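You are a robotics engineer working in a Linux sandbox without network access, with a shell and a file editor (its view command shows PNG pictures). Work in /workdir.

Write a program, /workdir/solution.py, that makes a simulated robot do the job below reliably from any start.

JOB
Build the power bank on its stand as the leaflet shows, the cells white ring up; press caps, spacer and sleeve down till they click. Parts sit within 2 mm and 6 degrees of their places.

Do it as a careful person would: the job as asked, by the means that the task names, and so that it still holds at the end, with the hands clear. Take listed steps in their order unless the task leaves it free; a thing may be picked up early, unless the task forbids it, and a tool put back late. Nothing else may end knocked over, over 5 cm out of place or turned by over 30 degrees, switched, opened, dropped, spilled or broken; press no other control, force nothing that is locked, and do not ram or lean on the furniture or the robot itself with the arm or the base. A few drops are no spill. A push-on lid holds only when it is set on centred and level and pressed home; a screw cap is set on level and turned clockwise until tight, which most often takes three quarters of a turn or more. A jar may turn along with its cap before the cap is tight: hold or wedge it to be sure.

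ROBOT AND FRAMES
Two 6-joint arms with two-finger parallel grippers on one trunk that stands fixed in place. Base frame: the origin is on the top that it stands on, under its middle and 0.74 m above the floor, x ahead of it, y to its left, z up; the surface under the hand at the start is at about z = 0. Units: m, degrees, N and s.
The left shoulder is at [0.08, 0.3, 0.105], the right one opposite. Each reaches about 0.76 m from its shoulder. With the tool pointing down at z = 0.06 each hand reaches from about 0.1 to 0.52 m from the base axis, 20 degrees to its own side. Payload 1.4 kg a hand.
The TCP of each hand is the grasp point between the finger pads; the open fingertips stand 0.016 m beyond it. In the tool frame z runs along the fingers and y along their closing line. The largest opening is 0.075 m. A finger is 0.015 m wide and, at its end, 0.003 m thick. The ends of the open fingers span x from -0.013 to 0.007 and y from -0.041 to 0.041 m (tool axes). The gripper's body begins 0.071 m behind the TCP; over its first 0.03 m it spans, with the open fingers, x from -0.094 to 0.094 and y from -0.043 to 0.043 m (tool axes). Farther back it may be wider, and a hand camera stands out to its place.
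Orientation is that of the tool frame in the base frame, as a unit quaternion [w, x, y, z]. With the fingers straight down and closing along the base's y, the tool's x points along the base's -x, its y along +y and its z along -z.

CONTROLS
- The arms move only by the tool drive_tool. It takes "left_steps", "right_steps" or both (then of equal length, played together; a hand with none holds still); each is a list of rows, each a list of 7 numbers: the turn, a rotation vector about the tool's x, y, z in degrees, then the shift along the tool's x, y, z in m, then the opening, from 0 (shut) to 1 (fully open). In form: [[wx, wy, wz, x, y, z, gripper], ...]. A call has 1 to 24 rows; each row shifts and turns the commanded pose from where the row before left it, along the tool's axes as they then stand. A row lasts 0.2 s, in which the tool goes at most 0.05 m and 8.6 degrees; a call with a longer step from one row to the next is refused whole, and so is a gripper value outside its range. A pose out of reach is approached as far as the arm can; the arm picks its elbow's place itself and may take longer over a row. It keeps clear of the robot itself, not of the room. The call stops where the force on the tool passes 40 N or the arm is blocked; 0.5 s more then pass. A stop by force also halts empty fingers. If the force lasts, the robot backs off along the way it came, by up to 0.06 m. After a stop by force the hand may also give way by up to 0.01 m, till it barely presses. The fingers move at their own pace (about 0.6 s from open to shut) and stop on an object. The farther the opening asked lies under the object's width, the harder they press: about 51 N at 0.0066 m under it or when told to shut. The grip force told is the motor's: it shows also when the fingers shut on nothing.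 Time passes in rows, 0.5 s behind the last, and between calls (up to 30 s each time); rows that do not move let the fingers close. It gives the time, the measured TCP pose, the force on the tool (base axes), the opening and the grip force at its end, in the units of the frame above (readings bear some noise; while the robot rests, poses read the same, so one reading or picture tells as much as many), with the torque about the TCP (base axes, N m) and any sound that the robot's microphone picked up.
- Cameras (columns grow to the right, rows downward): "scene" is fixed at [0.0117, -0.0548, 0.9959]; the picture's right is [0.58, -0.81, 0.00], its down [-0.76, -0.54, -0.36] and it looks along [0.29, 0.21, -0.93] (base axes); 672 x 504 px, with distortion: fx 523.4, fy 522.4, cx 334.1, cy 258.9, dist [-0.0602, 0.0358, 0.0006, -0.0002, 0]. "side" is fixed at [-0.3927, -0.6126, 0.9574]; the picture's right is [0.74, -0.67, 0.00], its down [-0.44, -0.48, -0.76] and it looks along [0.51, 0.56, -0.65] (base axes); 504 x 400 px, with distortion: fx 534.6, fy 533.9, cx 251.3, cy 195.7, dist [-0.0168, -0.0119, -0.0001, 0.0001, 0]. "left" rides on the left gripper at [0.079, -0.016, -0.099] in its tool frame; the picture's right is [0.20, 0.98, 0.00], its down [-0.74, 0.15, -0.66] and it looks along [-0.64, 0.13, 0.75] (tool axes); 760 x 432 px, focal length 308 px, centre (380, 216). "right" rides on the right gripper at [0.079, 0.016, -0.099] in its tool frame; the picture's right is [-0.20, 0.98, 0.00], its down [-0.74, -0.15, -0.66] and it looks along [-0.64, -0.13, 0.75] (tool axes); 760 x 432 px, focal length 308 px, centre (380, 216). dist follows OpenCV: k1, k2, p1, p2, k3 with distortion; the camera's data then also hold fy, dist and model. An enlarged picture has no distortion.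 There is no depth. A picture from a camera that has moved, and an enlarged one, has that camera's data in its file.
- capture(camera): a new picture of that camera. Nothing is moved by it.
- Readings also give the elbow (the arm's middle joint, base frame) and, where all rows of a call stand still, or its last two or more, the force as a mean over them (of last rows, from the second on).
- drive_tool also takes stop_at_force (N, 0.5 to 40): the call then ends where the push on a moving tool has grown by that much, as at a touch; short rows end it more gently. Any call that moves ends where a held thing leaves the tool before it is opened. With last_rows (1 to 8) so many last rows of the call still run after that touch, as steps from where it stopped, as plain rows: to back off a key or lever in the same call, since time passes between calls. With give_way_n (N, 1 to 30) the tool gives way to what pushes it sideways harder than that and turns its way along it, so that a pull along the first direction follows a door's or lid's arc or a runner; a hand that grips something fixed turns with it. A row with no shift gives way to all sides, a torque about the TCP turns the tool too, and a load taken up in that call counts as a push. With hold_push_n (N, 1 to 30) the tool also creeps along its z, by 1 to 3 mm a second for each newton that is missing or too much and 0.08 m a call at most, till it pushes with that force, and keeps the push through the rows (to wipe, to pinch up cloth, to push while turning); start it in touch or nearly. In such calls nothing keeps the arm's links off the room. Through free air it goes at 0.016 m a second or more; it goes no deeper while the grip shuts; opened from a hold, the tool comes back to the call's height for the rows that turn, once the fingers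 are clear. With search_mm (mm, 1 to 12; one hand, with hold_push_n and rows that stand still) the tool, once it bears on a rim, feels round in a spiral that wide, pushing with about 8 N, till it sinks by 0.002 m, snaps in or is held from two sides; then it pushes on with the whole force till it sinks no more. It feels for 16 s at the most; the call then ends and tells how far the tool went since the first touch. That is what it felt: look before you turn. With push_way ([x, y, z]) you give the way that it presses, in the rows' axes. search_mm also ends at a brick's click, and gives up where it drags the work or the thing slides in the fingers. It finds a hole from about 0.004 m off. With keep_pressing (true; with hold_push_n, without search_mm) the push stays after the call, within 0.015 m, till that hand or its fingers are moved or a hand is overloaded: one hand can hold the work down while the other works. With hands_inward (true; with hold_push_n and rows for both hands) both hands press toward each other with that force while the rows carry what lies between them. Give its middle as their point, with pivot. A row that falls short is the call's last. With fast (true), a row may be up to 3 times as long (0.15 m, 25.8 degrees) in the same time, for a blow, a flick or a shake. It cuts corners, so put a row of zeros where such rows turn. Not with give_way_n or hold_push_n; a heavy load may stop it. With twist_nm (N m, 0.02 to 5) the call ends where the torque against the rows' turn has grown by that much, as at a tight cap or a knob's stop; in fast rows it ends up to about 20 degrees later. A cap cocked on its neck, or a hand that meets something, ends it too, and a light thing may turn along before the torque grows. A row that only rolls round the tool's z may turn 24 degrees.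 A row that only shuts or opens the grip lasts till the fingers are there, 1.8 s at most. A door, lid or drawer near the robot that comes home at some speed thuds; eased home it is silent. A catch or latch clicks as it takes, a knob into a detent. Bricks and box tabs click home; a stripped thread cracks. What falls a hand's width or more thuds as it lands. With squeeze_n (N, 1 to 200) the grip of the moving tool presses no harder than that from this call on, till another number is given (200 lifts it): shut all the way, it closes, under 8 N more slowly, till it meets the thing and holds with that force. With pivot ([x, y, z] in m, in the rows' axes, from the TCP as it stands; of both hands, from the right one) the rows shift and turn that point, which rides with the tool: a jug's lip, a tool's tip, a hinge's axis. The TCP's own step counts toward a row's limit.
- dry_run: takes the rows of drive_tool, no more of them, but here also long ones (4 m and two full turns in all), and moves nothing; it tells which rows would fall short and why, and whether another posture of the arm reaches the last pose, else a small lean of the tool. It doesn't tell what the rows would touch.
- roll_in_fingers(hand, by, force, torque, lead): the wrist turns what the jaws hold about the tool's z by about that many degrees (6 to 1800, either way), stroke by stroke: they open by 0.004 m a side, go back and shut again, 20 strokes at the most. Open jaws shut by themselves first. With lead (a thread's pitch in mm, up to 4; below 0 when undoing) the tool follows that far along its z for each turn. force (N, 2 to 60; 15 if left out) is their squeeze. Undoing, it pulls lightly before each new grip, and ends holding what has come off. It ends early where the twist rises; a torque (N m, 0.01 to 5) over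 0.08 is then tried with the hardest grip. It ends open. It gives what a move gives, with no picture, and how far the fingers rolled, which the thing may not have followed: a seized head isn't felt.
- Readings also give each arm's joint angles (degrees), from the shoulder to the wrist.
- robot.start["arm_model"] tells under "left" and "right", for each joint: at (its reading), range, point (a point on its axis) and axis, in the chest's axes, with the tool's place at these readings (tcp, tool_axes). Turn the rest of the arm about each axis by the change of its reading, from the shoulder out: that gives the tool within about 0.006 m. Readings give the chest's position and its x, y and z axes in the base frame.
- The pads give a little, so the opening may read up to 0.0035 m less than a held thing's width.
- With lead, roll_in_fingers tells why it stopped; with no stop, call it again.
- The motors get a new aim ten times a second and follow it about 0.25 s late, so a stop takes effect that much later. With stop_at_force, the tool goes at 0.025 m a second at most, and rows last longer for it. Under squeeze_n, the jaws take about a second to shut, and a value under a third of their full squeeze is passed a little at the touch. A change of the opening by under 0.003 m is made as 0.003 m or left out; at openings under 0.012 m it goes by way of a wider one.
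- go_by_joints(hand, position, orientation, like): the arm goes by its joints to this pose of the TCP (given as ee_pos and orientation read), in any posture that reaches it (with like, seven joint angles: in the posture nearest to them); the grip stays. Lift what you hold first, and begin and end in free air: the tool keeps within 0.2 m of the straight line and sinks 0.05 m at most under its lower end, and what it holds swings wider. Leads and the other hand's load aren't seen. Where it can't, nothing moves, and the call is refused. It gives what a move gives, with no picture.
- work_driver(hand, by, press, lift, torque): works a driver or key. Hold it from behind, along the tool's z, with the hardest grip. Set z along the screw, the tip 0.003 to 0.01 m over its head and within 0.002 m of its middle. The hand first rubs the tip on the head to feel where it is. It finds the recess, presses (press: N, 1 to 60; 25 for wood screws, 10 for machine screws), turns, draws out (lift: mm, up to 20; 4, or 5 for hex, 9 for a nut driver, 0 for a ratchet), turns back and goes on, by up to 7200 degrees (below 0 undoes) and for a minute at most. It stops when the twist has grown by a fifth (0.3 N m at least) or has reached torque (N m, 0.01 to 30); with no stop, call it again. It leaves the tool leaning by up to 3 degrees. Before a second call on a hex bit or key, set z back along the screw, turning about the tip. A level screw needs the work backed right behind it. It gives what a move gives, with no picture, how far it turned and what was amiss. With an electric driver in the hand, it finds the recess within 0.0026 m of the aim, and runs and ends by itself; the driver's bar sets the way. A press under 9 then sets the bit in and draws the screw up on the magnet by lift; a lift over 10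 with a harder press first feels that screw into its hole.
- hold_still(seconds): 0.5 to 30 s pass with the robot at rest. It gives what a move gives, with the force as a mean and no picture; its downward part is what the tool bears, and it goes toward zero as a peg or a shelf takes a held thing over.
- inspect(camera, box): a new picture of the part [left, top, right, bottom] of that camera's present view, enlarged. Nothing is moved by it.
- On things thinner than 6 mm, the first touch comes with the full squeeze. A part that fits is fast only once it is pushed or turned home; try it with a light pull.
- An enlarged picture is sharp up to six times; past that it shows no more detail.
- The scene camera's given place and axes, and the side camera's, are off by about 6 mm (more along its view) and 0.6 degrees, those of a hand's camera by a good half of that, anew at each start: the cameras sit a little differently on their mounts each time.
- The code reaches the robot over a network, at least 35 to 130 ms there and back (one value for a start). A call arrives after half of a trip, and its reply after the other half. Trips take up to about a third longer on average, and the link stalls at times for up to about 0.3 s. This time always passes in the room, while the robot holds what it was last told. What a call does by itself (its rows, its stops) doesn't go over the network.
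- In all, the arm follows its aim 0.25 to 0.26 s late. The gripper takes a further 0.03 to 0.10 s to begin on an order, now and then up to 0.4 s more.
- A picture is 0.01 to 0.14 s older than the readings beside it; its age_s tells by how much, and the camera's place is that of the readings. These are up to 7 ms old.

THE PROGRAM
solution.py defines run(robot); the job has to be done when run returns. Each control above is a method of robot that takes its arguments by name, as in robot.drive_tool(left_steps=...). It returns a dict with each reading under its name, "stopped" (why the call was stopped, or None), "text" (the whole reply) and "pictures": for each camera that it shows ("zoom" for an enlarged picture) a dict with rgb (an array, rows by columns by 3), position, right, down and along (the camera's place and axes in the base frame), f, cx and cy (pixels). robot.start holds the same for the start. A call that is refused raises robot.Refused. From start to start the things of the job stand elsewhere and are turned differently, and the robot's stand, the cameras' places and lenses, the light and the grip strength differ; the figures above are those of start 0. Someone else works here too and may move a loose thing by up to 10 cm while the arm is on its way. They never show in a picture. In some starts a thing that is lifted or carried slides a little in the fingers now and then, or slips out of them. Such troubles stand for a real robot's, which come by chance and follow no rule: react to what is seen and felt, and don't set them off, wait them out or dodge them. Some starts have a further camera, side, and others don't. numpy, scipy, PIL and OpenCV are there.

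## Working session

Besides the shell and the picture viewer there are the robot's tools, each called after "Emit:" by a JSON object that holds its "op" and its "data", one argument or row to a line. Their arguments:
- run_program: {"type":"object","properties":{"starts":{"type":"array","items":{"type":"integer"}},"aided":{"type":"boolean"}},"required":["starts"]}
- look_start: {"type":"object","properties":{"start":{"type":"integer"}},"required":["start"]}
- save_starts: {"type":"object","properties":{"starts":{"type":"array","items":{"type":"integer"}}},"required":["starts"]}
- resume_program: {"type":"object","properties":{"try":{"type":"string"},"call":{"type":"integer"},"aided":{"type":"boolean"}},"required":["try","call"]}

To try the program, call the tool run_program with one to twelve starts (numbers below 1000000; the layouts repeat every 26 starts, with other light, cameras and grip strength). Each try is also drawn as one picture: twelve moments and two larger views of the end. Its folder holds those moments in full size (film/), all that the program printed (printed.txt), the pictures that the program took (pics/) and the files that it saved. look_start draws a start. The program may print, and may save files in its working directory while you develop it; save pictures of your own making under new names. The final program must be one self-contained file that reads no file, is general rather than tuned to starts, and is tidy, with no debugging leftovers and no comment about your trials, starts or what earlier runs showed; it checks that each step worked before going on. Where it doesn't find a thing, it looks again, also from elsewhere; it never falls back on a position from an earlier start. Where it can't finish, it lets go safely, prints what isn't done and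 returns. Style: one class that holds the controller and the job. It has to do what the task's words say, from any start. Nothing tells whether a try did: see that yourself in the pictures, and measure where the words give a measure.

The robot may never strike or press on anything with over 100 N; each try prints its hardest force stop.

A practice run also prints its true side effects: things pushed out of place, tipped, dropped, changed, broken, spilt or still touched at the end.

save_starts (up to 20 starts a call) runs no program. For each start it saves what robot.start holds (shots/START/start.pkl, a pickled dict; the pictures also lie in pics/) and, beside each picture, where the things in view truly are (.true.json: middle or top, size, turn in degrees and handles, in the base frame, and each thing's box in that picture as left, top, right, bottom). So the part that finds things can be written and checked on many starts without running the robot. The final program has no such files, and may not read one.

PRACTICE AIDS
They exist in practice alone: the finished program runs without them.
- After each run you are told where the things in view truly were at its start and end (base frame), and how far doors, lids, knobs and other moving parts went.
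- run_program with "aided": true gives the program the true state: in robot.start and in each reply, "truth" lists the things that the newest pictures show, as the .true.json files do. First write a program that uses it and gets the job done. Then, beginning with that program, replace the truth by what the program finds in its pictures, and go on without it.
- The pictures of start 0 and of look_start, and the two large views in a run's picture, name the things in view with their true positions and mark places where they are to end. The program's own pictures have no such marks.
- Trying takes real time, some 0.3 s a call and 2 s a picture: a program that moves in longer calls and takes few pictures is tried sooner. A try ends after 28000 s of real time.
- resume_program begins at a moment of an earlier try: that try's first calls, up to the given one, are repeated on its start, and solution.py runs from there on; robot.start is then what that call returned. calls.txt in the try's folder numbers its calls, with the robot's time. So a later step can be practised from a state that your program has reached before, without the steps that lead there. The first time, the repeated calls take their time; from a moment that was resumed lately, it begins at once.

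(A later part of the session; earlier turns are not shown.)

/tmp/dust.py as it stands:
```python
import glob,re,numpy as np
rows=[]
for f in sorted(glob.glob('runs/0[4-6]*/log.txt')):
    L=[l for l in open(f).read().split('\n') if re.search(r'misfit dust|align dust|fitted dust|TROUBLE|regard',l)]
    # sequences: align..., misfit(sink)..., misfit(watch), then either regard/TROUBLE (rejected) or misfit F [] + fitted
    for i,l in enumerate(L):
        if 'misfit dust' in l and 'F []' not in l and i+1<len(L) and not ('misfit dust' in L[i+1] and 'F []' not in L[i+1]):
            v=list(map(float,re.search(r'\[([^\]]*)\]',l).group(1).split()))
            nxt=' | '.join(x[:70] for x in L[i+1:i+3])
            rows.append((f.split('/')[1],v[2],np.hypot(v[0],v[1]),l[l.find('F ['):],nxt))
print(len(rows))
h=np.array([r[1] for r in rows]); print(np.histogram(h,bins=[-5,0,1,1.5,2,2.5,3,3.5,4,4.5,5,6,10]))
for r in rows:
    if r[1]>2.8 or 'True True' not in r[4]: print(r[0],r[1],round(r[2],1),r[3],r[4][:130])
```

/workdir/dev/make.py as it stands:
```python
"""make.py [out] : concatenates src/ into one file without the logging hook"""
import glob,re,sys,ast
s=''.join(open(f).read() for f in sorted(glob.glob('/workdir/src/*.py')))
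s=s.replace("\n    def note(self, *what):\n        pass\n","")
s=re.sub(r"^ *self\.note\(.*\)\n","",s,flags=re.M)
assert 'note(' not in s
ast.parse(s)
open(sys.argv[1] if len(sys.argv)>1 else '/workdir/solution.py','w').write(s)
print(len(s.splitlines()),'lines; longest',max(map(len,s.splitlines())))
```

```bash
cd /workdir; cat >> /tmp/dust.py <<'E'
print('----')
import collections
g=collections.defaultdict(list)
for r in rows: g[r[0][:3]].append(r)
for k,v in g.items():
    h=np.array([r[1] for r in v]); print('##',k,len(v),h.mean().round(2),h.std().round(2),h.max())
for r in g['068']+g['067']: print('##',r[0],r[1],round(r[2],1),r[3],r[4][:75])
E
python3 /tmp/dust.py | grep '##'
```

```text
## 046 10 2.19 0.84 3.1
## 048 28 2.39 0.97 3.8
## 053 18 1.99 0.77 3.3
## 054 27 2.67 1.09 5.2
## 055 12 2.12 0.65 3.1
## 056 14 2.06 0.69 3.1
## 059 27 2.16 0.7 3.7
## 060 101 1.57 1.64 8.6
## 065 24 1.45 0.67 2.6
## 067 12 1.62 0.65 2.5
## 068 31 1.88 1.11 3.5
## 068_start157 0.5 0.8 F [4.5] 437 misfit dust cap [0.2 0.0 0.9 0.2 0.1 -0.8] F [] | 448 fitted dust cap T
## 068_start157 1.8 0.4 F [9.5] 479 misfit dust cap [0.5 0.4 -0.0 0.1 0.4 -0.2] F [] | 490 fitted dust cap 
## 068_start158 0.6 0.8 F [1.9] 460 misfit dust cap [0.3 0.1 -0.0 0.1 0.5 -0.9] F [] | 473 fitted dust cap 
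## 068_start158 1.6 0.4 F [7.0] 516 misfit dust cap [0.6 -0.0 1.2 -0.5 1.7 -0.9] F [] | 527 fitted dust cap
## 068_start161 3.3 0.3 F [9.9] 429 regard 0.00 0.00 28.20 | 434 align dust cap [1.76 1.39 -0.00 0.04 -0.27
## 068_start161 2.8 0.3 F [8.4] 449 misfit dust cap [0.4 0.1 1.3 -0.1 0.1 0.7] F [] | 461 fitted dust cap T
## 068_start161 1.5 0.6 F [2.3] 598 misfit dust cap [0.9 0.3 0.7 -0.4 1.9 1.2] F [] | 609 fitted dust cap T
## 068_start166 1.2 0.4 F [2.4] 447 misfit dust cap [0.3 0.2 0.5 -0.4 0.4 -0.2] F [] | 458 fitted dust cap 
## 068_start166 3.3 0.3 F [8.5] 487 regard 0.00 0.00 27.13 | 492 align dust cap [0.78 -4.55 0.00 -0.49 -0.1
## 068_start166 3.1 0.6 F [8.9] 505 regard 0.00 0.00 27.03 | 510 align dust cap [-0.07 -3.04 -0.00 -0.22 0.
## 068_start166 2.8 0.9 F [8.7] 528 misfit dust cap [0.8 -0.3 0.6 -0.2 0.8 -0.7] F [] | 540 fitted dust cap
## 068_start167 2.5 0.3 F [5.7] 443 misfit dust cap [0.5 0.1 0.4 0.1 0.6 -1.4] F [] | 456 fitted dust cap T
## 068_start167 2.9 0.9 F [4.7] 484 misfit dust cap [4.4 -0.8 2.9 -6.0 -7.6 -9.3] F [] | 484 fitted dust ca
## 068_start167 3.4 0.1 F [9.5] 527 regard 0.00 0.00 27.95 | 532 align dust cap [0.85 -2.22 -0.00 0.14 0.28
## 068_start167 3.4 0.3 F [8.4] 547 regard 0.00 0.00 27.99 | 552 align dust cap [0.61 -2.95 0.00 0.06 0.22 
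## 068_start167 3.5 0.3 F [7.9] 563 TROUBLE the dust cap does not go in | 598 regard 0.00 0.00 27.82
## 068_start167 2.8 0.9 F [4.2] 616 misfit dust cap [1.0 0.2 0.4 -0.2 -0.2 -0.3] F [] | 629 fitted dust cap
## 068_start171 1.7 0.2 F [3.3] 480 misfit dust cap [0.8 0.3 0.5 -0.5 1.3 -0.2] F [] | 493 fitted dust cap 
## 068_start171 2.6 0.8 F [8.1] 522 misfit dust cap [1.3 0.3 1.4 0.2 1.9 0.5] F [] | 532 fitted dust cap Tr
## 068_start177 1.0 0.5 F [4.1] 426 misfit dust cap [0.4 0.3 0.2 0.0 1.1 -1.0] F [] | 437 fitted dust cap T
## 068_start177 -0.4 0.6 F [5.4] 467 misfit dust cap [0.5 0.2 0.1 -0.5 1.5 0.2] F [] | 486 fitted dust cap T
## 068_start178 0.3 0.5 F [5.1] 518 misfit dust cap [0.8 -0.0 0.2 0.4 -0.0 -0.7] F [] | 529 fitted dust cap
## 068_start178 1.5 0.1 F [10.1] 554 misfit dust cap [1.0 0.4 -0.8 -0.1 0.5 0.2] F [] | 564 fitted dust cap 
## 068_start182 -0.4 1.0 F [1.0] 376 misfit dust cap [0.5 0.1 0.3 0.2 0.6 -1.3] F [] | 390 fitted dust cap T
## 068_start182 1.2 0.4 F [2.8] 440 misfit dust cap [0.3 0.2 0.8 -0.2 0.4 -0.2] F [] | 453 fitted dust cap 
## 068_start183 1.1 0.4 F [5.6] 452 misfit dust cap [0.3 0.1 0.7 0.3 0.3 0.4] F [] | 465 fitted dust cap Tr
## 068_start183 1.6 0.4 F [3.5] 496 misfit dust cap [0.8 0.3 0.5 -0.4 0.9 0.2] F [] | 508 fitted dust cap T
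## 068_start193 1.4 1.0 F [2.3] 408 misfit dust cap [0.6 0.0 0.5 0.1 0.6 -0.4] F [] | 421 fitted dust cap T
## 068_start193 2.7 0.7 F [1.7] 445 misfit dust cap [0.8 -0.3 0.7 -0.2 0.7 -0.1] F [] | 457 fitted dust cap
## 068_start197 2.2 0.4 F [8.4] 425 misfit dust cap [0.5 0.2 0.2 0.3 0.2 -0.3] F [] | 439 fitted dust cap T
## 068_start197 0.9 0.8 F [4.1] 464 misfit dust cap [0.8 0.2 0.4 0.1 0.2 -0.0] F [] | 477 fitted dust cap T
## 067_start165 2.1 1.2 F [4.7] 451 misfit dust cap [0.7 -0.1 0.6 -0.0 0.6 0.0] F [] | 464 fitted dust cap 
## 067_start165 0.8 0.5 F [1.3] 525 misfit dust cap [0.5 0.4 -0.4 0.1 0.5 -0.7] F [] | 537 fitted dust cap 
## 067_start191 2.5 0.7 F [10.3] 519 misfit dust cap [0.7 0.2 0.4 0.1 0.3 0.6] F [] | 532 fitted dust cap Tr
## 067_start191 0.9 0.9 F [5.3] 670 misfit dust cap [0.7 0.1 0.1 0.2 0.0 0.1] F [] | 681 fitted dust cap Tr
## 067_start192 1.1 0.6 F [0.6] 420 misfit dust cap [0.7 0.4 0.2 -0.0 0.6 -0.4] F [] | 432 fitted dust cap 
## 067_start192 2.2 0.9 F [5.4] 460 misfit dust cap [0.7 -0.2 0.7 -0.0 0.3 -0.2] F [] | 472 fitted dust cap
## 067_start217 1.9 1.1 F [3.2] 588 misfit dust cap [0.7 -0.1 0.4 0.0 0.4 -0.5] F [] | 601 fitted dust cap 
## 067_start217 2.1 0.3 F [11.3] 631 misfit dust cap [0.5 0.0 0.6 0.1 0.2 -1.2] F [] | 641 fitted dust cap T
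## 067_start218 1.0 0.5 F [5.0] 402 misfit dust cap [0.8 -0.1 0.1 0.2 0.7 0.2] F [] | 416 fitted dust cap T
## 067_start218 2.5 0.7 F [3.3] 446 misfit dust cap [0.7 -0.1 0.5 -0.0 0.5 -0.4] F [] | 458 fitted dust cap
## 067_start223 0.7 0.4 F [3.9] 558 misfit dust cap [0.4 0.0 0.5 0.2 0.1 0.0] F [] | 570 fitted dust cap Tr
## 067_start223 1.6 1.1 F [3.7] 595 misfit dust cap [1.1 0.3 0.5 0.1 0.9 -1.0] F [] | 609 fitted dust cap T
```

```bash
cd /workdir; cat >> /tmp/dust.py <<'E'
for r in rows:
    if r[1]>=2.9: print('@@',r[0],r[1],round(r[2],1),r[3],r[4][:110])
E
python3 /tmp/dust.py | grep '@@' | cut -c1-150
```

```text
@@ 046_start19 3.1 0.0 F [6.6] 517 misfit dust cap [0.7 0.1 1.6 -0.4 2.6 -0.7] F [] | 532 fitted dust cap True 1
@@ 048_start44 3.7 0.4 F [9.1] 597 align dust cap [-0.08 -1.79 0.00 -0.07 1.27 -0.28] 1.82 | 599 align dust cap [0.07 -0.11 -0.00 -0.24 0.30 
@@ 048_start44 3.8 0.2 F [8.9] 611 align dust cap [0.47 -2.42 0.00 -0.12 0.85 -0.41] 2.51 | 613 align dust cap [0.12 -0.24 -0.00 -0.04 0.05 -
@@ 048_start44 3.6 0.3 F [9.3] 620 TROUBLE the dust cap does not go in | 675 align dust cap [2.66 -2.67 -0.00 -0.88 -0.82 -0.41] 3.81
@@ 048_start49 3.1 0.4 F [8.5] 436 misfit dust cap [0.3 -0.1 0.5 0.1 0.4 -0.3] F [] | 450 fitted dust cap True 1
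@@ 048_start49 3.8 2.4 F [3.3] 472 align dust cap [2.69 -0.42 -0.00 0.18 -0.12 -0.30] 2.73 | 474 align dust cap [0.12 -0.01 0.00 0.18 -0.07 2
@@ 048_start55 3.1 0.6 F [2.5] 436 misfit dust cap [0.8 -0.2 1.8 0.2 3.4 0.6] F [] | 448 fitted dust cap True 1
@@ 048_start58 2.9 0.5 F [1.1] 436 misfit dust cap [1.0 0.0 0.9 -0.3 1.9 1.2] F [] | 450 fitted dust cap True 1
@@ 048_start58 3.4 0.6 F [9.8] 479 misfit dust cap [1.0 -0.2 0.7 0.1 0.1 -0.5] F [] | 492 fitted dust cap True 1
@@ 048_start63 3.2 0.2 F [1.8] 464 misfit dust cap [0.6 -0.1 0.7 0.0 0.5 0.1] F [] | 477 fitted dust cap True 1
@@ 053_start65 2.9 0.6 F [0.0] 549 misfit dust cap [0.6 0.3 1.0 -0.1 1.0 -1.2] F [] | 562 fitted dust cap True 1
@@ 053_start74 3.3 0.5 F [10.1] 665 misfit dust cap [0.9 0.1 1.0 -0.5 2.6 -0.9] F [] | 677 fitted dust cap True 1
@@ 054_start81 2.9 1.3 F [0.4] 1215 misfit dust cap [0.3 -0.2 0.7 0.1 0.4 0.3] F [] | 1227 fitted dust cap True 1
@@ 054_start81 3.3 0.9 F [2.4] 1273 misfit dust cap [1.0 0.3 1.9 -0.0 3.9 0.2] F [] | 1286 fitted dust cap True 1
@@ 054_start82 4.1 2.5 F [8.1] 597 align dust cap [0.42 0.91 -0.00 0.21 -0.02 -0.20] 1.02 | 600 align dust cap [0.55 -1.31 -0.00 -0.25 0.01 -
@@ 054_start84 4.9 0.9 F [8.8] 571 align dust cap [-0.88 -1.51 -0.00 0.28 -0.11 -0.31] 1.78 | 573 align dust cap [-0.42 1.25 -0.00 0.44 -0.20
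@@ 054_start84 5.1 4.1 F [8.7] 590 align dust cap [-1.22 -0.41 -0.00 0.12 -0.02 0.01] 1.29 | 592 align dust cap [-0.34 -0.53 0.00 -0.20 -0.34
@@ 054_start84 5.2 4.1 F [8.1] 599 TROUBLE the dust cap does not go in | 653 align dust cap [-1.00 0.38 0.00 0.14 0.34 0.17] 1.08
@@ 054_start91 3.4 0.6 F [10.6] 724 misfit dust cap [0.7 0.2 0.4 0.2 0.1 0.0] F [] | 737 fitted dust cap True 1
@@ 055_start102 3.1 0.2 F [1.4] 600 misfit dust cap [1.0 0.3 1.5 0.6 2.6 0.4] F [] | 613 fitted dust cap True 1
@@ 056_start129 3.1 1.0 F [0.6] 553 misfit dust cap [0.6 0.6 2.5 0.5 2.7 4.1] F [] | 563 fitted dust cap True 1
@@ 059_start137 2.9 0.1 F [1.7] 464 misfit dust cap [1.0 0.0 0.1 0.1 0.3 0.0] F [] | 478 fitted dust cap True 1
@@ 059_start141 2.9 0.3 F [1.8] 540 misfit dust cap [0.8 0.3 1.4 -0.2 2.5 -1.2] F [] | 553 fitted dust cap True 1
@@ 059_start142 2.9 0.4 F [2.3] 527 misfit dust cap [0.8 0.1 1.3 -0.3 2.6 -0.5] F [] | 539 fitted dust cap True 1
@@ 059_start147 3.7 0.1 F [0.4] 475 align dust cap [-0.24 1.55 -0.00 0.30 -0.11 -0.16] 1.59 | 477 align dust cap [-0.62 -0.30 0.00 -0.54 0.03 
@@ 059_start147 3.2 0.3 F [0.1] 487 misfit dust cap [0.8 -0.2 0.4 -0.2 0.4 -1.2] F [] | 501 fitted dust cap True 1
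@@ 060_start130 4.2 0.9 F [8.4] 486 align dust cap [-0.55 0.57 -0.00 -0.02 -0.19 -0.34] 0.82 | 488 align dust cap [0.97 0.39 0.00 0.98 -0.76 0
@@ 060_start130 3.6 0.6 F [8.3] 501 align dust cap [1.98 -0.71 -0.00 -0.18 -0.50 -0.13] 2.11 | 503 align dust cap [-0.17 1.64 -0.00 0.88 -0.00
@@ 060_start130 3.5 0.6 F [8.1] 511 TROUBLE the dust cap does not go in | 546 align dust cap [1.14 -1.23 -0.00 0.03 0.12 -0.02] 1.68
@@ 060_start130 3.2 0.9 F [9.0] 1141 align dust cap [-0.63 -4.31 0.00 -0.47 -0.11 -0.16] 4.37 | 1143 align dust cap [-1.75 -1.99 -0.00 -0.01 0
@@ 060_start130 3.1 1.1 F [8.9] 1165 align dust cap [0.16 -7.36 -0.00 -0.67 0.20 -0.54] 7.43 | 1167 align dust cap [-1.36 -0.64 0.00 0.72 0.90
@@ 060_start130 3.6 0.8 F [6.6] 1178 TROUBLE the dust cap does not go in | 1211 align dust cap [-0.05 0.12 -0.00 -0.17 -0.05 -0.25] 0.16
@@ 060_start130 2.9 0.6 F [8.7] 1221 misfit dust cap [0.9 0.5 1.7 0.3 3.5 -0.8] F [] | 1221 fitted dust cap False 0
@@ 060_start133 3.6 0.9 F [8.7] 526 align dust cap [2.04 -4.99 0.00 -0.40 0.01 -0.53] 5.45 | 528 align dust cap [0.27 -2.12 0.00 -0.14 -0.07 -
@@ 060_start133 4.3 3.9 F [3.4] 762 align dust cap [1.14 -4.23 0.00 -0.19 0.36 -0.37] 4.43 | 764 align dust cap [1.97 2.02 0.00 0.30 -0.22 0.5
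@@ 060_start150 8.6 1.1 F [8.4] 589 align dust cap [-0.84 -1.91 0.00 -0.01 0.21 -0.24] 2.11 | 591 align dust cap [-0.23 -0.62 -0.00 0.44 0.05 
@@ 060_start150 8.6 0.5 F [8.4] 607 align dust cap [-0.05 -1.05 -0.00 0.05 0.18 -0.36] 1.10 | 609 align dust cap [0.20 -0.56 -0.00 0.34 0.22 -
@@ 060_start150 8.2 1.2 F [8.7] 619 TROUBLE the dust cap does not go in | 669 align dust cap [1.78 0.21 -0.00 -0.41 0.07 -0.49] 1.80
@@ 060_start150 3.6 0.8 F [7.1] 848 align dust cap [-0.19 -0.45 0.00 0.19 -0.02 -0.27] 0.52 | 849 misfit dust cap [-0.2 -0.5 4.4 0.2 0.0 -0.3]
@@ 060_start152 4.0 1.9 F [10.2] 485 align dust cap [-0.77 1.22 0.00 0.01 0.17 0.17] 1.46 | 487 align dust cap [-0.19 0.10 -0.00 -0.22 -0.31 2.
@@ 060_start152 4.0 1.4 F [9.5] 496 align dust cap [-0.87 -0.67 -0.00 -0.12 0.22 -0.12] 1.11 | 498 align dust cap [-1.02 -0.43 -0.00 0.10 -0.0
@@ 068_start161 3.3 0.3 F [9.9] 429 regard 0.00 0.00 28.20 | 434 align dust cap [1.76 1.39 -0.00 0.04 -0.27 -0.60] 2.29
@@ 068_start166 3.3 0.3 F [8.5] 487 regard 0.00 0.00 27.13 | 492 align dust cap [0.78 -4.55 0.00 -0.49 -0.16 -0.48] 4.67
@@ 068_start166 3.1 0.6 F [8.9] 505 regard 0.00 0.00 27.03 | 510 align dust cap [-0.07 -3.04 -0.00 -0.22 0.03 -0.28] 3.07
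@@ 068_start167 2.9 0.9 F [4.7] 484 misfit dust cap [4.4 -0.8 2.9 -6.0 -7.6 -9.3] F [] | 484 fitted dust cap False False
@@ 068_start167 3.4 0.1 F [9.5] 527 regard 0.00 0.00 27.95 | 532 align dust cap [0.85 -2.22 -0.00 0.14 0.28 -0.70] 2.46
@@ 068_start167 3.4 0.3 F [8.4] 547 regard 0.00 0.00 27.99 | 552 align dust cap [0.61 -2.95 0.00 0.06 0.22 -0.64] 3.09
@@ 068_start167 3.5 0.3 F [7.9] 563 TROUBLE the dust cap does not go in | 598 regard 0.00 0.00 27.82
```

```bash
cd /workdir; python3 dev/make.py; cmp solution.py dev/cand_068.py && echo same; grep -c "truth\|self.note" solution.py
```

```text
2731 lines; longest 120
same
0
```

Emit:
{"op": "run_program", "data": {
  "starts": [224,225,226,227,228,229,230,231,232,233,234,235]
}}

```text
start 224: the program ran to its end; ended at 803 s after 462 calls; force stops 0; side effects: none; picture: runs/069_start224/film.png
truly, at the start (base frame, m): steel assembly stand middle [0.304, 0.161, 0.009], turned 86.0 degrees; copper contact plate middle [0.255, 0.384, 0.015], turned -103.0 degrees; purple round cell middle [0.381, 0.106, 0.033], turned -54.0 degrees; purple round cell middle [0.182, -0.1, 0.033], turned 134.0 degrees; purple round cell middle [0.392, 0.027, 0.033], turned -114.0 degrees; purple round cell middle [0.225, 0.063, 0.033], turned -160.0 degrees; purple round cell middle [0.152, 0.043, 0.033], turned 115.0 degrees; red cell bridge middle [0.436, 0.208, 0.008], turned 132.0 degrees; green charger board middle [0.364, 0.359, 0.018], turned -103.0 degrees; black foot cap middle [0.2, 0.396, 0.018], turned -103.0 degrees; white cell spacer middle [0.184, 0.127, 0.011], turned 1.0 degrees; blue metal sleeve middle [0.466, -0.094, 0.015], turned -67.0 degrees; grey top cap middle [0.248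, -0.074, 0.004], turned -81.0 degrees; orange dust cap middle [0.175, 0.172, 0.005], turned -11.0 degrees; orange dust cap middle [0.273, 0.012, 0.005], turned 151.0 degrees; teal phone back middle [0.324, -0.39, 0.031], turned -90.0 degrees
truly, at the end (base frame, m): steel assembly stand middle [0.304, 0.162, 0.009], turned 86.0 degrees; copper contact plate middle [0.304, 0.161, 0.021], turned 86.0 degrees; purple round cell middle [0.304, 0.161, 0.055], turned -90.0 degrees; purple round cell middle [0.305, 0.183, 0.055], turned 40.0 degrees; purple round cell middle [0.307, 0.203, 0.055], turned 103.0 degrees; purple round cell middle [0.302, 0.14, 0.055], turned -132.0 degrees; purple round cell middle [0.301, 0.12, 0.055], turned 81.0 degrees; red cell bridge middle [0.304, 0.161, 0.087], turned 86.0 degrees; green charger board middle [0.304, 0.161, 0.095], turned 86.0 degrees; black foot cap middle [0.304, 0.162, 0.019], turned 86.0 degrees; white cell spacer middle [0.304, 0.162, 0.032], turned -94.0 degrees; blue metal sleeve middle [0.304, 0.162, 0.062], turned -94.0 degrees; grey top cap middle [0.304, 0.162, 0.105], turned -94.0 degrees; orange dust cap middle [0.306, 0.187, 0.108], turned 87.0 degrees; orange dust cap middle [0.302, 0.136, 0.108], turned 86.0 degrees; long parts board middle [0.282, 0.378, 0.007], turned -103.0 degrees
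All parts are fitted.

start 225: the program ran to its end; ended at 867 s after 535 calls; force stops 1, the hardest at 42 N; side effects: none; picture: runs/069_start225/film.png
truly, at the start (base frame, m): steel assembly stand middle [0.316, 0.056, 0.009], turned -85.0 degrees; copper contact plate middle [0.292, 0.254, 0.015], turned -80.0 degrees; purple round cell middle [0.364, -0.271, 0.033], turned 102.0 degrees; purple round cell middle [0.215, -0.145, 0.033], turned 77.0 degrees; purple round cell middle [0.173, -0.006, 0.033], turned -48.0 degrees; purple round cell middle [0.204, -0.066, 0.033], turned 178.0 degrees; purple round cell middle [0.471, -0.191, 0.033], turned -58.0 degrees; red cell bridge middle [0.431, 0.077, 0.008], turned 57.0 degrees; green charger board middle [0.402, 0.275, 0.018], turned -80.0 degrees; black foot cap middle [0.237, 0.244, 0.018], turned -80.0 degrees; white cell spacer middle [0.109, -0.146, 0.011], turned 47.0 degrees; blue metal sleeve middle [0.428, -0.094, 0.015], turned -85.0 degrees; grey top cap middle [0.083, 0.078, 0.004], turned 81.0 degrees; orange dust cap middle [0.132, -0.053, 0.005], turned -57.0 degrees; orange dust cap middle [0.206, 0.057, 0.005], turned -15.0 degrees; long parts board middle [0.319, 0.259, 0.007], turned -80.0 degrees
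truly, at the end (base frame, m): steel assembly stand middle [0.316, 0.056, 0.009], turned -85.0 degrees; copper contact plate middle [0.316, 0.057, 0.021], turned 96.0 degrees; purple round cell middle [0.312, 0.098, 0.055], turned 88.0 degrees; purple round cell middle [0.316, 0.056, 0.055], turned 46.0 degrees; purple round cell middle [0.32, 0.015, 0.055], turned -149.0 degrees; purple round cell middle [0.318, 0.036, 0.055], turned 141.0 degrees; red cell bridge middle [0.316, 0.056, 0.087], turned 95.0 degrees; green charger board middle [0.316, 0.057, 0.095], turned -85.0 degrees; black foot cap middle [0.316, 0.056, 0.019], turned 95.0 degrees; white cell spacer middle [0.316, 0.056, 0.032], turned 95.0 degrees; blue metal sleeve middle [0.316, 0.056, 0.062], turned -85.0 degrees; grey top cap middle [0.316, 0.056, 0.105], turned 95.0 degrees; orange dust cap middle [0.319, 0.03, 0.108], turned -85.0 degrees; orange dust cap middle [0.314, 0.082, 0.108], turned -86.0 degrees; long parts board middle [0.319, 0.259, 0.007], turned -80.0 degrees; teal phone back middle [0.324, -0.49, 0.031], turned -90.0 degrees
sleeve: the sleeve is not home
All parts are fitted.

start 226: the program ran to its end; ended at 929 s after 543 calls; force stops 0; side effects: none; picture: runs/069_start226/film.png
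truly, at the start (base frame, m): steel assembly stand middle [0.363, 0.243, 0.009], turned -59.0 degrees; copper contact plate middle [0.194, 0.476, 0.015], turned -103.0 degrees; purple round cell middle [0.433, 0.385, 0.033], turned -172.0 degrees; purple round cell middle [0.213, -0.026, 0.033], turned 63.0 degrees; purple round cell middle [0.228, 0.132, 0.033], turned 165.0 degrees; purple round cell middle [0.464, 0.233, 0.033], turned 106.0 degrees; purple round cell middle [0.22, 0.09, 0.033], turned 99.0 degrees; red cell bridge middle [0.28, 0.554, 0.011], turned -103.0 degrees; green charger board middle [0.303, 0.451, 0.018], turned -103.0 degrees; black foot cap middle [0.139, 0.488, 0.018], turned -103.0 degrees; white cell spacer middle [0.175, 0.208, 0.011], turned 127.0 degrees; blue metal sleeve middle [0.443, 0.024, 0.015], turned 87.0 degrees; grey top cap middle [0.278, 0.019, 0.004], turned 79.0 degrees; orange dust cap middle [0.199, 0.014, 0.005], turned -64.0 degrees; orange dust cap middle [0.387, -0.1, 0.005], turned -19.0 degrees; teal phone back middle [0.324, -0.29, 0.031], turned -90.0 degrees
truly, at the end (base frame, m): steel assembly stand middle [0.363, 0.243, 0.009], turned -59.0 degrees; copper contact plate middle [0.363, 0.243, 0.021], turned 121.0 degrees; purple round cell middle [0.352, 0.261, 0.055], turned -144.0 degrees; purple round cell middle [0.363, 0.243, 0.055], turned 131.0 degrees; purple round cell middle [0.385, 0.207, 0.055], turned -159.0 degrees; purple round cell middle [0.341, 0.279, 0.055], turned -40.0 degrees; purple round cell middle [0.374, 0.225, 0.055], turned 127.0 degrees; red cell bridge middle [0.363, 0.243, 0.087], turned 121.0 degrees; green charger board middle [0.363, 0.243, 0.095], turned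 122.0 degrees; black foot cap middle [0.363, 0.243, 0.019], turned 121.0 degrees; white cell spacer middle [0.363, 0.243, 0.032], turned 121.0 degrees; blue metal sleeve middle [0.363, 0.243, 0.062], turned 121.0 degrees; grey top cap middle [0.363, 0.243, 0.105], turned 121.0 degrees; orange dust cap middle [0.349, 0.265, 0.108], turned -59.0 degrees; orange dust cap middle [0.377, 0.221, 0.108], turned -58.0 degrees; long parts board middle [0.221, 0.47, 0.007], turned -103.0 degrees
All parts are fitted.

start 227: the program ran to its end; ended at 673 s after 431 calls; force stops 0; side effects: none; picture: runs/069_start227/film.png
truly, at the start (base frame, m): steel assembly stand middle [0.241, 0.49, 0.009], turned -103.0 degrees; copper contact plate middle [0.158, 0.699, 0.015], turned -82.0 degrees; purple round cell middle [0.359, 0.514, 0.033], turned 162.0 degrees; purple round cell middle [0.156, 0.17, 0.033], turned -12.0 degrees; purple round cell middle [0.356, 0.43, 0.033], turned 30.0 degrees; purple round cell middle [0.187, 0.32, 0.033], turned 79.0 degrees; purple round cell middle [0.32, 0.15, 0.033], turned 166.0 degrees; red cell bridge middle [0.097, 0.426, 0.008], turned 1.0 degrees; green charger board middle [0.269, 0.714, 0.018], turned -82.0 degrees; black foot cap middle [0.103, 0.691, 0.018], turned -82.0 degrees; white cell spacer middle [0.402, 0.453, 0.011], turned -91.0 degrees; blue metal sleeve middle [0.378, 0.251, 0.043], turned -94.0 degrees; grey top cap middle [0.11, 0.548, 0.004], turned -31.0 degrees; orange dust cap middle [0.423, 0.192, 0.005], turned -90.0 degrees; orange dust cap middle [0.196, 0.263, 0.005], turned -126.0 degrees; long parts board middle [0.186, 0.702, 0.007], turned -82.0 degrees
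truly, at the end (base frame, m): steel assembly stand middle [0.241, 0.49, 0.009], turned -103.0 degrees; copper contact plate middle [0.241, 0.49, 0.021], turned -103.0 degrees; purple round cell middle [0.236, 0.47, 0.055], turned -136.0 degrees; purple round cell middle [0.241, 0.491, 0.055], turned 78.0 degrees; purple round cell middle [0.25, 0.531, 0.055], turned 114.0 degrees; purple round cell middle [0.231, 0.449, 0.055], turned -155.0 degrees; purple round cell middle [0.246, 0.511, 0.055], turned -35.0 degrees; red cell bridge middle [0.241, 0.49, 0.087], turned 77.0 degrees; green charger board middle [0.241, 0.491, 0.095], turned -103.0 degrees; black foot cap middle [0.241, 0.49, 0.019], turned -103.0 degrees; white cell spacer middle [0.241, 0.49, 0.032], turned -103.0 degrees; blue metal sleeve middle [0.241, 0.49, 0.062], turned -103.0 degrees; grey top cap middle [0.241, 0.49, 0.105], turned -103.0 degrees; orange dust cap middle [0.235, 0.465, 0.108], turned -103.0 degrees; orange dust cap middle [0.247, 0.516, 0.108], turned -103.0 degrees; new socket board middle [0.239, 0.095, 0.015], turned -90.0 degrees
All parts are fitted.

start 228: the program ran to its end; ended at 876 s after 545 calls; force stops 0; side effects: none; picture: runs/069_start228/film.png
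truly, at the start (base frame, m): steel assembly stand middle [0.294, 0.167, 0.009], turned -86.0 degrees; copper contact plate middle [0.311, 0.379, 0.015], turned -88.0 degrees; purple round cell middle [0.452, 0.174, 0.033], turned 5.0 degrees; purple round cell middle [0.42, 0.131, 0.033], turned 148.0 degrees; purple round cell middle [0.272, -0.022, 0.033], turned -119.0 degrees; purple round cell middle [0.303, -0.144, 0.033], turned 120.0 degrees; purple round cell middle [0.441, -0.053, 0.033], turned -107.0 degrees; red cell bridge middle [0.367, 0.381, 0.013], turned -88.0 degrees; green charger board middle [0.423, 0.382, 0.018], turned -88.0 degrees; black foot cap middle [0.255, 0.378, 0.018], turned -88.0 degrees; white cell spacer middle [0.155, 0.262, 0.011], turned -68.0 degrees; blue metal sleeve middle [0.142, 0.038, 0.015], turned 151.0 degrees; grey top cap middle [0.136, -0.114, 0.004], turned -14.0 degrees; orange dust cap middle [0.475, -0.127, 0.005], turned 81.0 degrees; orange dust cap middle [0.255, -0.084, 0.005], turned -149.0 degrees; teal phone back middle [0.324, -0.39, 0.031], turned -90.0 degrees
truly, at the end (base frame, m): steel assembly stand middle [0.294, 0.167, 0.009], turned -86.0 degrees; copper contact plate middle [0.294, 0.167, 0.021], turned 94.0 degrees; purple round cell middle [0.294, 0.167, 0.055], turned 49.0 degrees; purple round cell middle [0.296, 0.146, 0.055], turned -157.0 degrees; purple round cell middle [0.297, 0.125, 0.055], turned 114.0 degrees; red cell bridge middle [0.294, 0.167, 0.087], turned -86.0 degrees; green charger board middle [0.294, 0.167, 0.095], turned -86.0 degrees; black foot cap middle [0.294, 0.167, 0.019], turned 94.0 degrees; white cell spacer middle [0.294, 0.167, 0.032], turned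 94.0 degrees; blue metal sleeve middle [0.294, 0.167, 0.062], turned 94.0 degrees; grey top cap middle [0.294, 0.167, 0.105], turned -86.0 degrees; orange dust cap middle [0.292, 0.193, 0.108], turned 96.0 degrees; orange dust cap middle [0.296, 0.141, 0.108], turned -86.0 degrees; long parts board middle [0.339, 0.38, 0.007], turned -88.0 degrees; teal phone back middle [0.324, -0.39, 0.031], turned -90.0 degrees; new socket board middle [0.289, -0.255, 0.015], turned -90.0 degrees
spacer: the spacer is not where it was
bridge: the left arm was stopped: stopped in row 6 (left hand): the held thing left the tool; the commanded pose is now the measured one
All parts are fitted.

start 229: the program ran to its end; ended at 836 s after 587 calls; force stops 0; side effects: none; picture: runs/069_start229/film.png
truly, at the start (base frame, m): steel assembly stand middle [0.232, 0.281, 0.009], turned 172.0 degrees; copper contact plate middle [0.298, 0.466, 0.015], turned -100.0 degrees; purple round cell middle [0.054, 0.069, 0.033], turned 85.0 degrees; purple round cell middle [0.1, -0.079, 0.033], turned 6.0 degrees; purple round cell middle [0.367, 0.304, 0.033], turned 6.0 degrees; purple round cell middle [0.489, 0.0, 0.033], turned -167.0 degrees; purple round cell middle [0.422, 0.188, 0.033], turned -131.0 degrees; red cell bridge middle [0.427, 0.295, 0.008], turned 70.0 degrees; green charger board middle [0.408, 0.448, 0.018], turned -100.0 degrees; black foot cap middle [0.243, 0.476, 0.018], turned -100.0 degrees; white cell spacer middle [0.157, 0.092, 0.011], turned -6.0 degrees; blue metal sleeve middle [0.424, 0.026, 0.043], turned -83.0 degrees; grey top cap middle [0.44, 0.168, 0.004], turned 47.0 degrees; orange dust cap middle [0.18, 0.135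, 0.005], turned 46.0 degrees; orange dust cap middle [0.241, -0.032, 0.005], turned -23.0 degrees; teal phone back middle [0.324, -0.29, 0.031], turned -90.0 degrees
truly, at the end (base frame, m): steel assembly stand middle [0.232, 0.281, 0.009], turned 172.0 degrees; copper contact plate middle [0.232, 0.282, 0.021], turned 173.0 degrees; purple round cell middle [0.211, 0.284, 0.055], turned 82.0 degrees; purple round cell middle [0.232, 0.281, 0.055], turned 14.0 degrees; purple round cell middle [0.273, 0.276, 0.055], turned -78.0 degrees; purple round cell middle [0.19, 0.287, 0.055], turned 159.0 degrees; purple round cell middle [0.253, 0.279, 0.055], turned -26.0 degrees; red cell bridge middle [0.232, 0.282, 0.087], turned -8.0 degrees; green charger board middle [0.232, 0.281, 0.095], turned 172.0 degrees; black foot cap middle [0.232, 0.281, 0.019], turned 172.0 degrees; white cell spacer middle [0.232, 0.281, 0.032], turned -8.0 degrees; blue metal sleeve middle [0.232, 0.281, 0.062], turned -7.0 degrees; grey top cap middle [0.232, 0.281, 0.105], turned -8.0 degrees; orange dust cap middle [0.258, 0.278, 0.108], turned 172.0 degrees; orange dust cap middle [0.206, 0.285, 0.108], turned -8.0 degrees; long parts board middle [0.326, 0.462, 0.007], turned -100.0 degrees
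top cap: the left arm was stopped: stopped in row 6 (left hand): the held thing left the tool; the commanded pose is now the measured one
All parts are fitted.

start 230: the program ran to its end; ended at 1092 s after 714 calls; force stops 0; side effects: fix new was pushed out of place; picture: runs/069_start230/film.png
truly, at the start (base frame, m): steel assembly stand middle [0.206, 0.341, 0.009], turned 94.0 degrees; copper contact plate middle [0.3, 0.552, 0.015], turned -76.0 degrees; purple round cell middle [0.312, 0.286, 0.033], turned -157.0 degrees; purple round cell middle [0.484, 0.066, 0.033], turned 85.0 degrees; purple round cell middle [0.26, 0.212, 0.033], turned -64.0 degrees; purple round cell middle [0.418, 0.43, 0.033], turned -82.0 degrees; purple round cell middle [0.431, 0.266, 0.033], turned 24.0 degrees; red cell bridge middle [0.075, 0.55, 0.008], turned 67.0 degrees; green charger board middle [0.408, 0.578, 0.018], turned -76.0 degrees; black foot cap middle [0.245, 0.539, 0.018], turned -76.0 degrees; white cell spacer middle [0.266, 0.096, 0.011], turned -53.0 degrees; blue metal sleeve middle [0.348, 0.381, 0.015], turned -90.0 degrees; grey top cap middle [0.042, 0.145, 0.004], turned -10.0 degrees; orange dust cap middle [0.087, 0.031, 0.005], turned 30.0 degrees; orange dust cap middle [0.204, -0.008, 0.005], turned -148.0 degrees; teal phone back middle [0.324, -0.19, 0.031], turned -90.0 degrees
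truly, at the end (base frame, m): steel assembly stand middle [0.206, 0.341, 0.009], turned 94.0 degrees; copper contact plate middle [0.206, 0.341, 0.021], turned -86.0 degrees; purple round cell middle [0.203, 0.383, 0.055], turned -65.0 degrees; purple round cell middle [0.208, 0.32, 0.055], turned 140.0 degrees; purple round cell middle [0.205, 0.362, 0.055], turned 168.0 degrees; purple round cell middle [0.209, 0.299, 0.055], turned -115.0 degrees; purple round cell middle [0.206, 0.341, 0.055], turned 151.0 degrees; red cell bridge middle [0.206, 0.341, 0.087], turned -86.0 degrees; green charger board middle [0.206, 0.341, 0.095], turned -86.0 degrees; black foot cap middle [0.206, 0.341, 0.019], turned -86.0 degrees; white cell spacer middle [0.206, 0.341, 0.032], turned 94.0 degrees; blue metal sleeve middle [0.206, 0.341, 0.062], turned 94.0 degrees; grey top cap middle [0.206, 0.341, 0.105], turned 94.0 degrees; orange dust cap middle [0.208, 0.315, 0.108], turned -86.0 degrees; orange dust cap middle [0.204, 0.367, 0.108], turned -86.0 degrees; long parts board middle [0.327, 0.559, 0.007], turned -76.0 degrees
cell: the left arm was stopped: stopped in row 6 (left hand): the held thing left the tool; the commanded pose is now the measured one
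cell: the left arm was stopped: stopped in row 10 (left hand): the held thing left the tool; the commanded pose is now the measured one
board: the board is not where it was let go
All parts are fitted.

start 231: the program ran to its end; ended at 844 s after 507 calls; force stops 0; side effects: none; picture: runs/069_start231/film.png
truly, at the start (base frame, m): steel assembly stand middle [0.315, 0.148, 0.009], turned 98.0 degrees; copper contact plate middle [0.259, 0.344, 0.015], turned -85.0 degrees; purple round cell middle [0.235, -0.059, 0.033], turned -90.0 degrees; purple round cell middle [0.138, -0.085, 0.033], turned 78.0 degrees; purple round cell middle [0.141, -0.131, 0.033], turned -151.0 degrees; purple round cell middle [0.464, -0.19, 0.033], turned 124.0 degrees; purple round cell middle [0.474, -0.108, 0.033], turned -23.0 degrees; red cell bridge middle [0.111, 0.169, 0.008], turned -175.0 degrees; green charger board middle [0.371, 0.354, 0.018], turned -85.0 degrees; black foot cap middle [0.203, 0.339, 0.018], turned -85.0 degrees; white cell spacer middle [0.472, 0.197, 0.011], turned 93.0 degrees; blue metal sleeve middle [0.42, -0.038, 0.043], turned -90.0 degrees; grey top cap middle [0.098, 0.089, 0.004], turned 10.0 degrees; orange dust cap middle [0.423, 0.18, 0.005], turned -18.0 degrees; orange dust cap middle [0.429, 0.091, 0.005], turned -43.0 degrees; teal phone back middle [0.324, -0.39, 0.031], turned -90.0 degrees
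truly, at the end (base frame, m): steel assembly stand middle [0.315, 0.148, 0.009], turned 98.0 degrees; copper contact plate middle [0.315, 0.149, 0.021], turned 97.0 degrees; purple round cell middle [0.318, 0.127, 0.055], turned 0.0 degrees; purple round cell middle [0.32, 0.107, 0.055], turned 22.0 degrees; purple round cell middle [0.315, 0.148, 0.055], turned 94.0 degrees; red cell bridge middle [0.315, 0.148, 0.087], turned 98.0 degrees; green charger board middle [0.315, 0.148, 0.095], turned 98.0 degrees; black foot cap middle [0.315, 0.148, 0.019], turned 98.0 degrees; white cell spacer middle [0.315, 0.148, 0.032], turned -82.0 degrees; blue metal sleeve middle [0.315, 0.148, 0.062], turned -82.0 degrees; grey top cap middle [0.315, 0.148, 0.105], turned 98.0 degrees; orange dust cap middle [0.318, 0.122, 0.108], turned 97.0 degrees; orange dust cap middle [0.311, 0.174, 0.108], turned -83.0 degrees; long parts board middle [0.287, 0.346, 0.007], turned -85.0 degrees; teal phone back middle [0.324, -0.39, 0.031], turned -90.0 degrees; new socket board middle [0.289, -0.255, 0.015], turned -90.0 degrees
All parts are fitted.

start 232: the program ran to its end; ended at 897 s after 559 calls; force stops 0; side effects: none; picture: runs/069_start232/film.png
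truly, at the start (base frame, m): steel assembly stand middle [0.404, 0.04, 0.009], turned 24.0 degrees; copper contact plate middle [0.295, 0.282, 0.015], turned -90.0 degrees; purple round cell middle [0.411, -0.31, 0.033], turned -80.0 degrees; purple round cell middle [0.262, 0.126, 0.033], turned -52.0 degrees; purple round cell middle [0.484, -0.252, 0.033], turned -3.0 degrees; purple round cell middle [0.286, -0.207, 0.033], turned -118.0 degrees; purple round cell middle [0.212, -0.057, 0.033], turned 90.0 degrees; red cell bridge middle [0.157, 0.112, 0.008], turned -149.0 degrees; green charger board middle [0.407, 0.283, 0.018], turned -90.0 degrees; black foot cap middle [0.239, 0.282, 0.018], turned -90.0 degrees; white cell spacer middle [0.179, -0.246, 0.011], turned 169.0 degrees; blue metal sleeve middle [0.441, -0.136, 0.043], turned -93.0 degrees; grey top cap middle [0.226, -0.005, 0.004], turned 171.0 degrees; orange dust cap middle [0.189, -0.316, 0.005], turned -86.0 degrees; orange dust cap middle [0.274, -0.067, 0.005], turned 21.0 degrees; long parts board middle [0.323, 0.283, 0.007], turned -90.0 degrees
truly, at the end (base frame, m): steel assembly stand middle [0.404, 0.04, 0.009], turned 24.0 degrees; copper contact plate middle [0.408, 0.017, 0.031], turned -137.0 degrees; purple round cell middle [0.464, 0.018, 0.028], turned -142.0 degrees; purple round cell middle [0.403, -0.039, 0.022], turned -141.0 degrees; purple round cell middle [0.449, 0.004, 0.026], turned 50.0 degrees; purple round cell middle [0.418, -0.024, 0.024], turned -56.0 degrees; red cell bridge middle [0.456, -0.033, 0.02], turned -137.0 degrees; green charger board middle [0.461, -0.039, 0.018], turned -137.0 degrees; black foot cap middle [0.407, 0.018, 0.032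], turned -137.0 degrees; blue metal sleeve middle [0.436, -0.013, 0.025], turned -137.0 degrees; grey top cap middle [0.465, -0.043, 0.018], turned 43.0 degrees; orange dust cap middle [0.486, -0.028, 0.019], turned -137.0 degrees; orange dust cap middle [0.449, -0.063, 0.016], turned 43.0 degrees; long parts board middle [0.323, 0.283, 0.007], turned -90.0 degrees; teal phone back middle [0.324, -0.49, 0.031], turned -90.0 degrees; new socket board middle [0.289, -0.355, 0.015], turned -90.0 degrees
The pack is not seen on its stand.
All parts are fitted.

start 233: the program ran to its end; ended at 795 s after 502 calls; force stops 0; side effects: none; picture: runs/069_start233/film.png
truly, at the start (base frame, m): steel assembly stand middle [0.264, 0.1, 0.009], turned -90.0 degrees; copper contact plate middle [0.259, 0.317, 0.015], turned -96.0 degrees; purple round cell middle [0.393, 0.065, 0.033], turned 36.0 degrees; purple round cell middle [0.185, -0.212, 0.033], turned 161.0 degrees; purple round cell middle [0.331, 0.035, 0.033], turned 92.0 degrees; purple round cell middle [0.377, -0.138, 0.033], turned -107.0 degrees; purple round cell middle [0.14, 0.103, 0.033], turned 151.0 degrees; red cell bridge middle [0.386, 0.164, 0.008], turned -126.0 degrees; green charger board middle [0.37, 0.304, 0.018], turned -96.0 degrees; black foot cap middle [0.203, 0.323, 0.018], turned -96.0 degrees; white cell spacer middle [0.06, -0.145, 0.011], turned -60.0 degrees; blue metal sleeve middle [0.186, -0.119, 0.015], turned 176.0 degrees; grey top cap middle [0.058, 0.141, 0.004], turned -67.0 degrees; orange dust cap middle [0.266, -0.211, 0.005], turned 62.0 degrees; orange dust cap middle [0.21, -0.011, 0.005], turned -109.0 degrees; red parts bin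 middle [0.545, 0.397, 0.063], turned -94.0 degrees
truly, at the end (base frame, m): steel assembly stand middle [0.264, 0.1, 0.009], turned -90.0 degrees; copper contact plate middle [0.264, 0.1, 0.021], turned 89.0 degrees; purple round cell middle [0.264, 0.1, 0.055], turned -94.0 degrees; purple round cell middle [0.264, 0.079, 0.055], turned 106.0 degrees; purple round cell middle [0.264, 0.142, 0.055], turned -124.0 degrees; purple round cell middle [0.264, 0.058, 0.055], turned 152.0 degrees; red cell bridge middle [0.264, 0.1, 0.087], turned -90.0 degrees; green charger board middle [0.264, 0.1, 0.095], turned 90.0 degrees; black foot cap middle [0.264, 0.1, 0.019], turned 90.0 degrees; white cell spacer middle [0.264, 0.1, 0.032], turned -90.0 degrees; blue metal sleeve middle [0.264, 0.1, 0.062], turned 90.0 degrees; grey top cap middle [0.264, 0.1, 0.105], turned -90.0 degrees; orange dust cap middle [0.264, 0.074, 0.108], turned 88.0 degrees; orange dust cap middle [0.264, 0.126, 0.108], turned -89.0 degrees; long parts board middle [0.286, 0.314, 0.007], turned -96.0 degrees; teal phone back middle [0.274, -0.44, 0.031], turned -90.0 degrees
All parts are fitted.

start 234: the program ran to its end; ended at 774 s after 511 calls; force stops 0; side effects: none; picture: runs/069_start234/film.png
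truly, at the start (base frame, m): steel assembly stand middle [0.276, 0.114, 0.009], turned -171.0 degrees; copper contact plate middle [0.26, 0.334, 0.015], turned -116.0 degrees; purple round cell middle [0.047, 0.105, 0.033], turned 92.0 degrees; purple round cell middle [0.416, -0.122, 0.033], turned -12.0 degrees; purple round cell middle [0.447, 0.064, 0.033], turned 91.0 degrees; purple round cell middle [0.386, 0.137, 0.033], turned 151.0 degrees; purple round cell middle [0.454, 0.113, 0.033], turned 128.0 degrees; red cell bridge middle [0.466, 0.3, 0.008], turned -89.0 degrees; green charger board middle [0.361, 0.285, 0.018], turned -116.0 degrees; black foot cap middle [0.21, 0.358, 0.018], turned -116.0 degrees; white cell spacer middle [0.112, -0.001, 0.011], turned -58.0 degrees; blue metal sleeve middle [0.455, -0.024, 0.043], turned -94.0 degrees; grey top cap middle [0.205, -0.016, 0.004], turned -119.0 degrees; orange dust cap middle [0.258, -0.11, 0.005], turned 24.0 degrees; orange dust cap middle [0.125, 0.169, 0.005], turned -95.0 degrees; teal phone back middle [0.324, -0.39, 0.031], turned -90.0 degrees
truly, at the end (base frame, m): steel assembly stand middle [0.276, 0.114, 0.009], turned -171.0 degrees; copper contact plate middle [0.276, 0.114, 0.021], turned -170.0 degrees; purple round cell middle [0.318, 0.121, 0.055], turned 120.0 degrees; purple round cell middle [0.255, 0.11, 0.055], turned 166.0 degrees; purple round cell middle [0.297, 0.117, 0.055], turned -126.0 degrees; purple round cell middle [0.276, 0.114, 0.055], turned 56.0 degrees; red cell bridge middle [0.276, 0.114, 0.087], turned 9.0 degrees; green charger board middle [0.277, 0.114, 0.095], turned -171.0 degrees; black foot cap middle [0.276, 0.114, 0.019], turned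 -171.0 degrees; white cell spacer middle [0.276, 0.114, 0.032], turned 9.0 degrees; blue metal sleeve middle [0.276, 0.114, 0.062], turned 9.0 degrees; grey top cap middle [0.276, 0.114, 0.105], turned 9.0 degrees; orange dust cap middle [0.302, 0.118, 0.108], turned 9.0 degrees; orange dust cap middle [0.251, 0.11, 0.108], turned -171.0 degrees; long parts board middle [0.285, 0.321, 0.007], turned -116.0 degrees; teal phone back middle [0.324, -0.39, 0.031], turned -90.0 degrees
dust cap: the dust cap does not go in
All parts are fitted.

start 235: the program ran to its end; ended at 1074 s after 638 calls; force stops 0; side effects: none; picture: runs/069_start235/film.png
truly, at the start (base frame, m): steel assembly stand middle [0.281, 0.144, 0.009], turned 89.0 degrees; copper contact plate middle [0.244, 0.339, 0.015], turned -101.0 degrees; purple round cell middle [0.206, 0.196, 0.033], turned 35.0 degrees; purple round cell middle [0.276, -0.154, 0.033], turned -83.0 degrees; purple round cell middle [0.242, -0.079, 0.033], turned 174.0 degrees; purple round cell middle [0.368, 0.077, 0.033], turned 75.0 degrees; purple round cell middle [0.297, -0.052, 0.033], turned -24.0 degrees; red cell bridge middle [0.444, 0.143, 0.008], turned 62.0 degrees; green charger board middle [0.354, 0.319, 0.018], turned -101.0 degrees; black foot cap middle [0.189, 0.35, 0.018], turned -101.0 degrees; white cell spacer middle [0.441, -0.136, 0.011], turned -135.0 degrees; blue metal sleeve middle [0.17, -0.16, 0.015], turned 4.0 degrees; grey top cap middle [0.189, 0.002, 0.004], turned 163.0 degrees; orange dust cap middle [0.109, 0.181, 0.005], turned 170.0 degrees; orange dust cap middle [0.133, -0.069, 0.005], turned -91.0 degrees; teal phone back middle [0.324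, -0.39, 0.031], turned -90.0 degrees
truly, at the end (base frame, m): steel assembly stand middle [0.281, 0.144, 0.009], turned 89.0 degrees; copper contact plate middle [0.281, 0.144, 0.021], turned 88.0 degrees; purple round cell middle [0.281, 0.102, 0.055], turned 91.0 degrees; purple round cell middle [0.282, 0.186, 0.055], turned -9.0 degrees; purple round cell middle [0.281, 0.144, 0.055], turned 43.0 degrees; purple round cell middle [0.281, 0.123, 0.055], turned -50.0 degrees; purple round cell middle [0.282, 0.165, 0.055], turned 45.0 degrees; red cell bridge middle [0.282, 0.144, 0.087], turned 89.0 degrees; green charger board middle [0.282, 0.144, 0.095], turned 89.0 degrees; black foot cap middle [0.281, 0.144, 0.019], turned 89.0 degrees; white cell spacer middle [0.281, 0.144, 0.032], turned -91.0 degrees; blue metal sleeve middle [0.281, 0.144, 0.062], turned -92.0 degrees; grey top cap middle [0.281, 0.144, 0.105], turned -92.0 degrees; orange dust cap middle [0.282, 0.17, 0.108], turned -92.0 degrees; orange dust cap middle [0.281, 0.118, 0.108], turned -92.0 degrees; long parts board middle [0.271, 0.334, 0.007], turned -101.0 degrees
cell: the left arm was stopped: stopped in row 15 (left hand): the held thing left the tool; the commanded pose is now the measured one
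The top cap has slipped out right over its place.
top cap: the top cap is not home
top cap: the left arm was stopped: stopped in row 6 (left hand): the held thing left the tool; the commanded pose is now the measured one
All parts are fitted.
```

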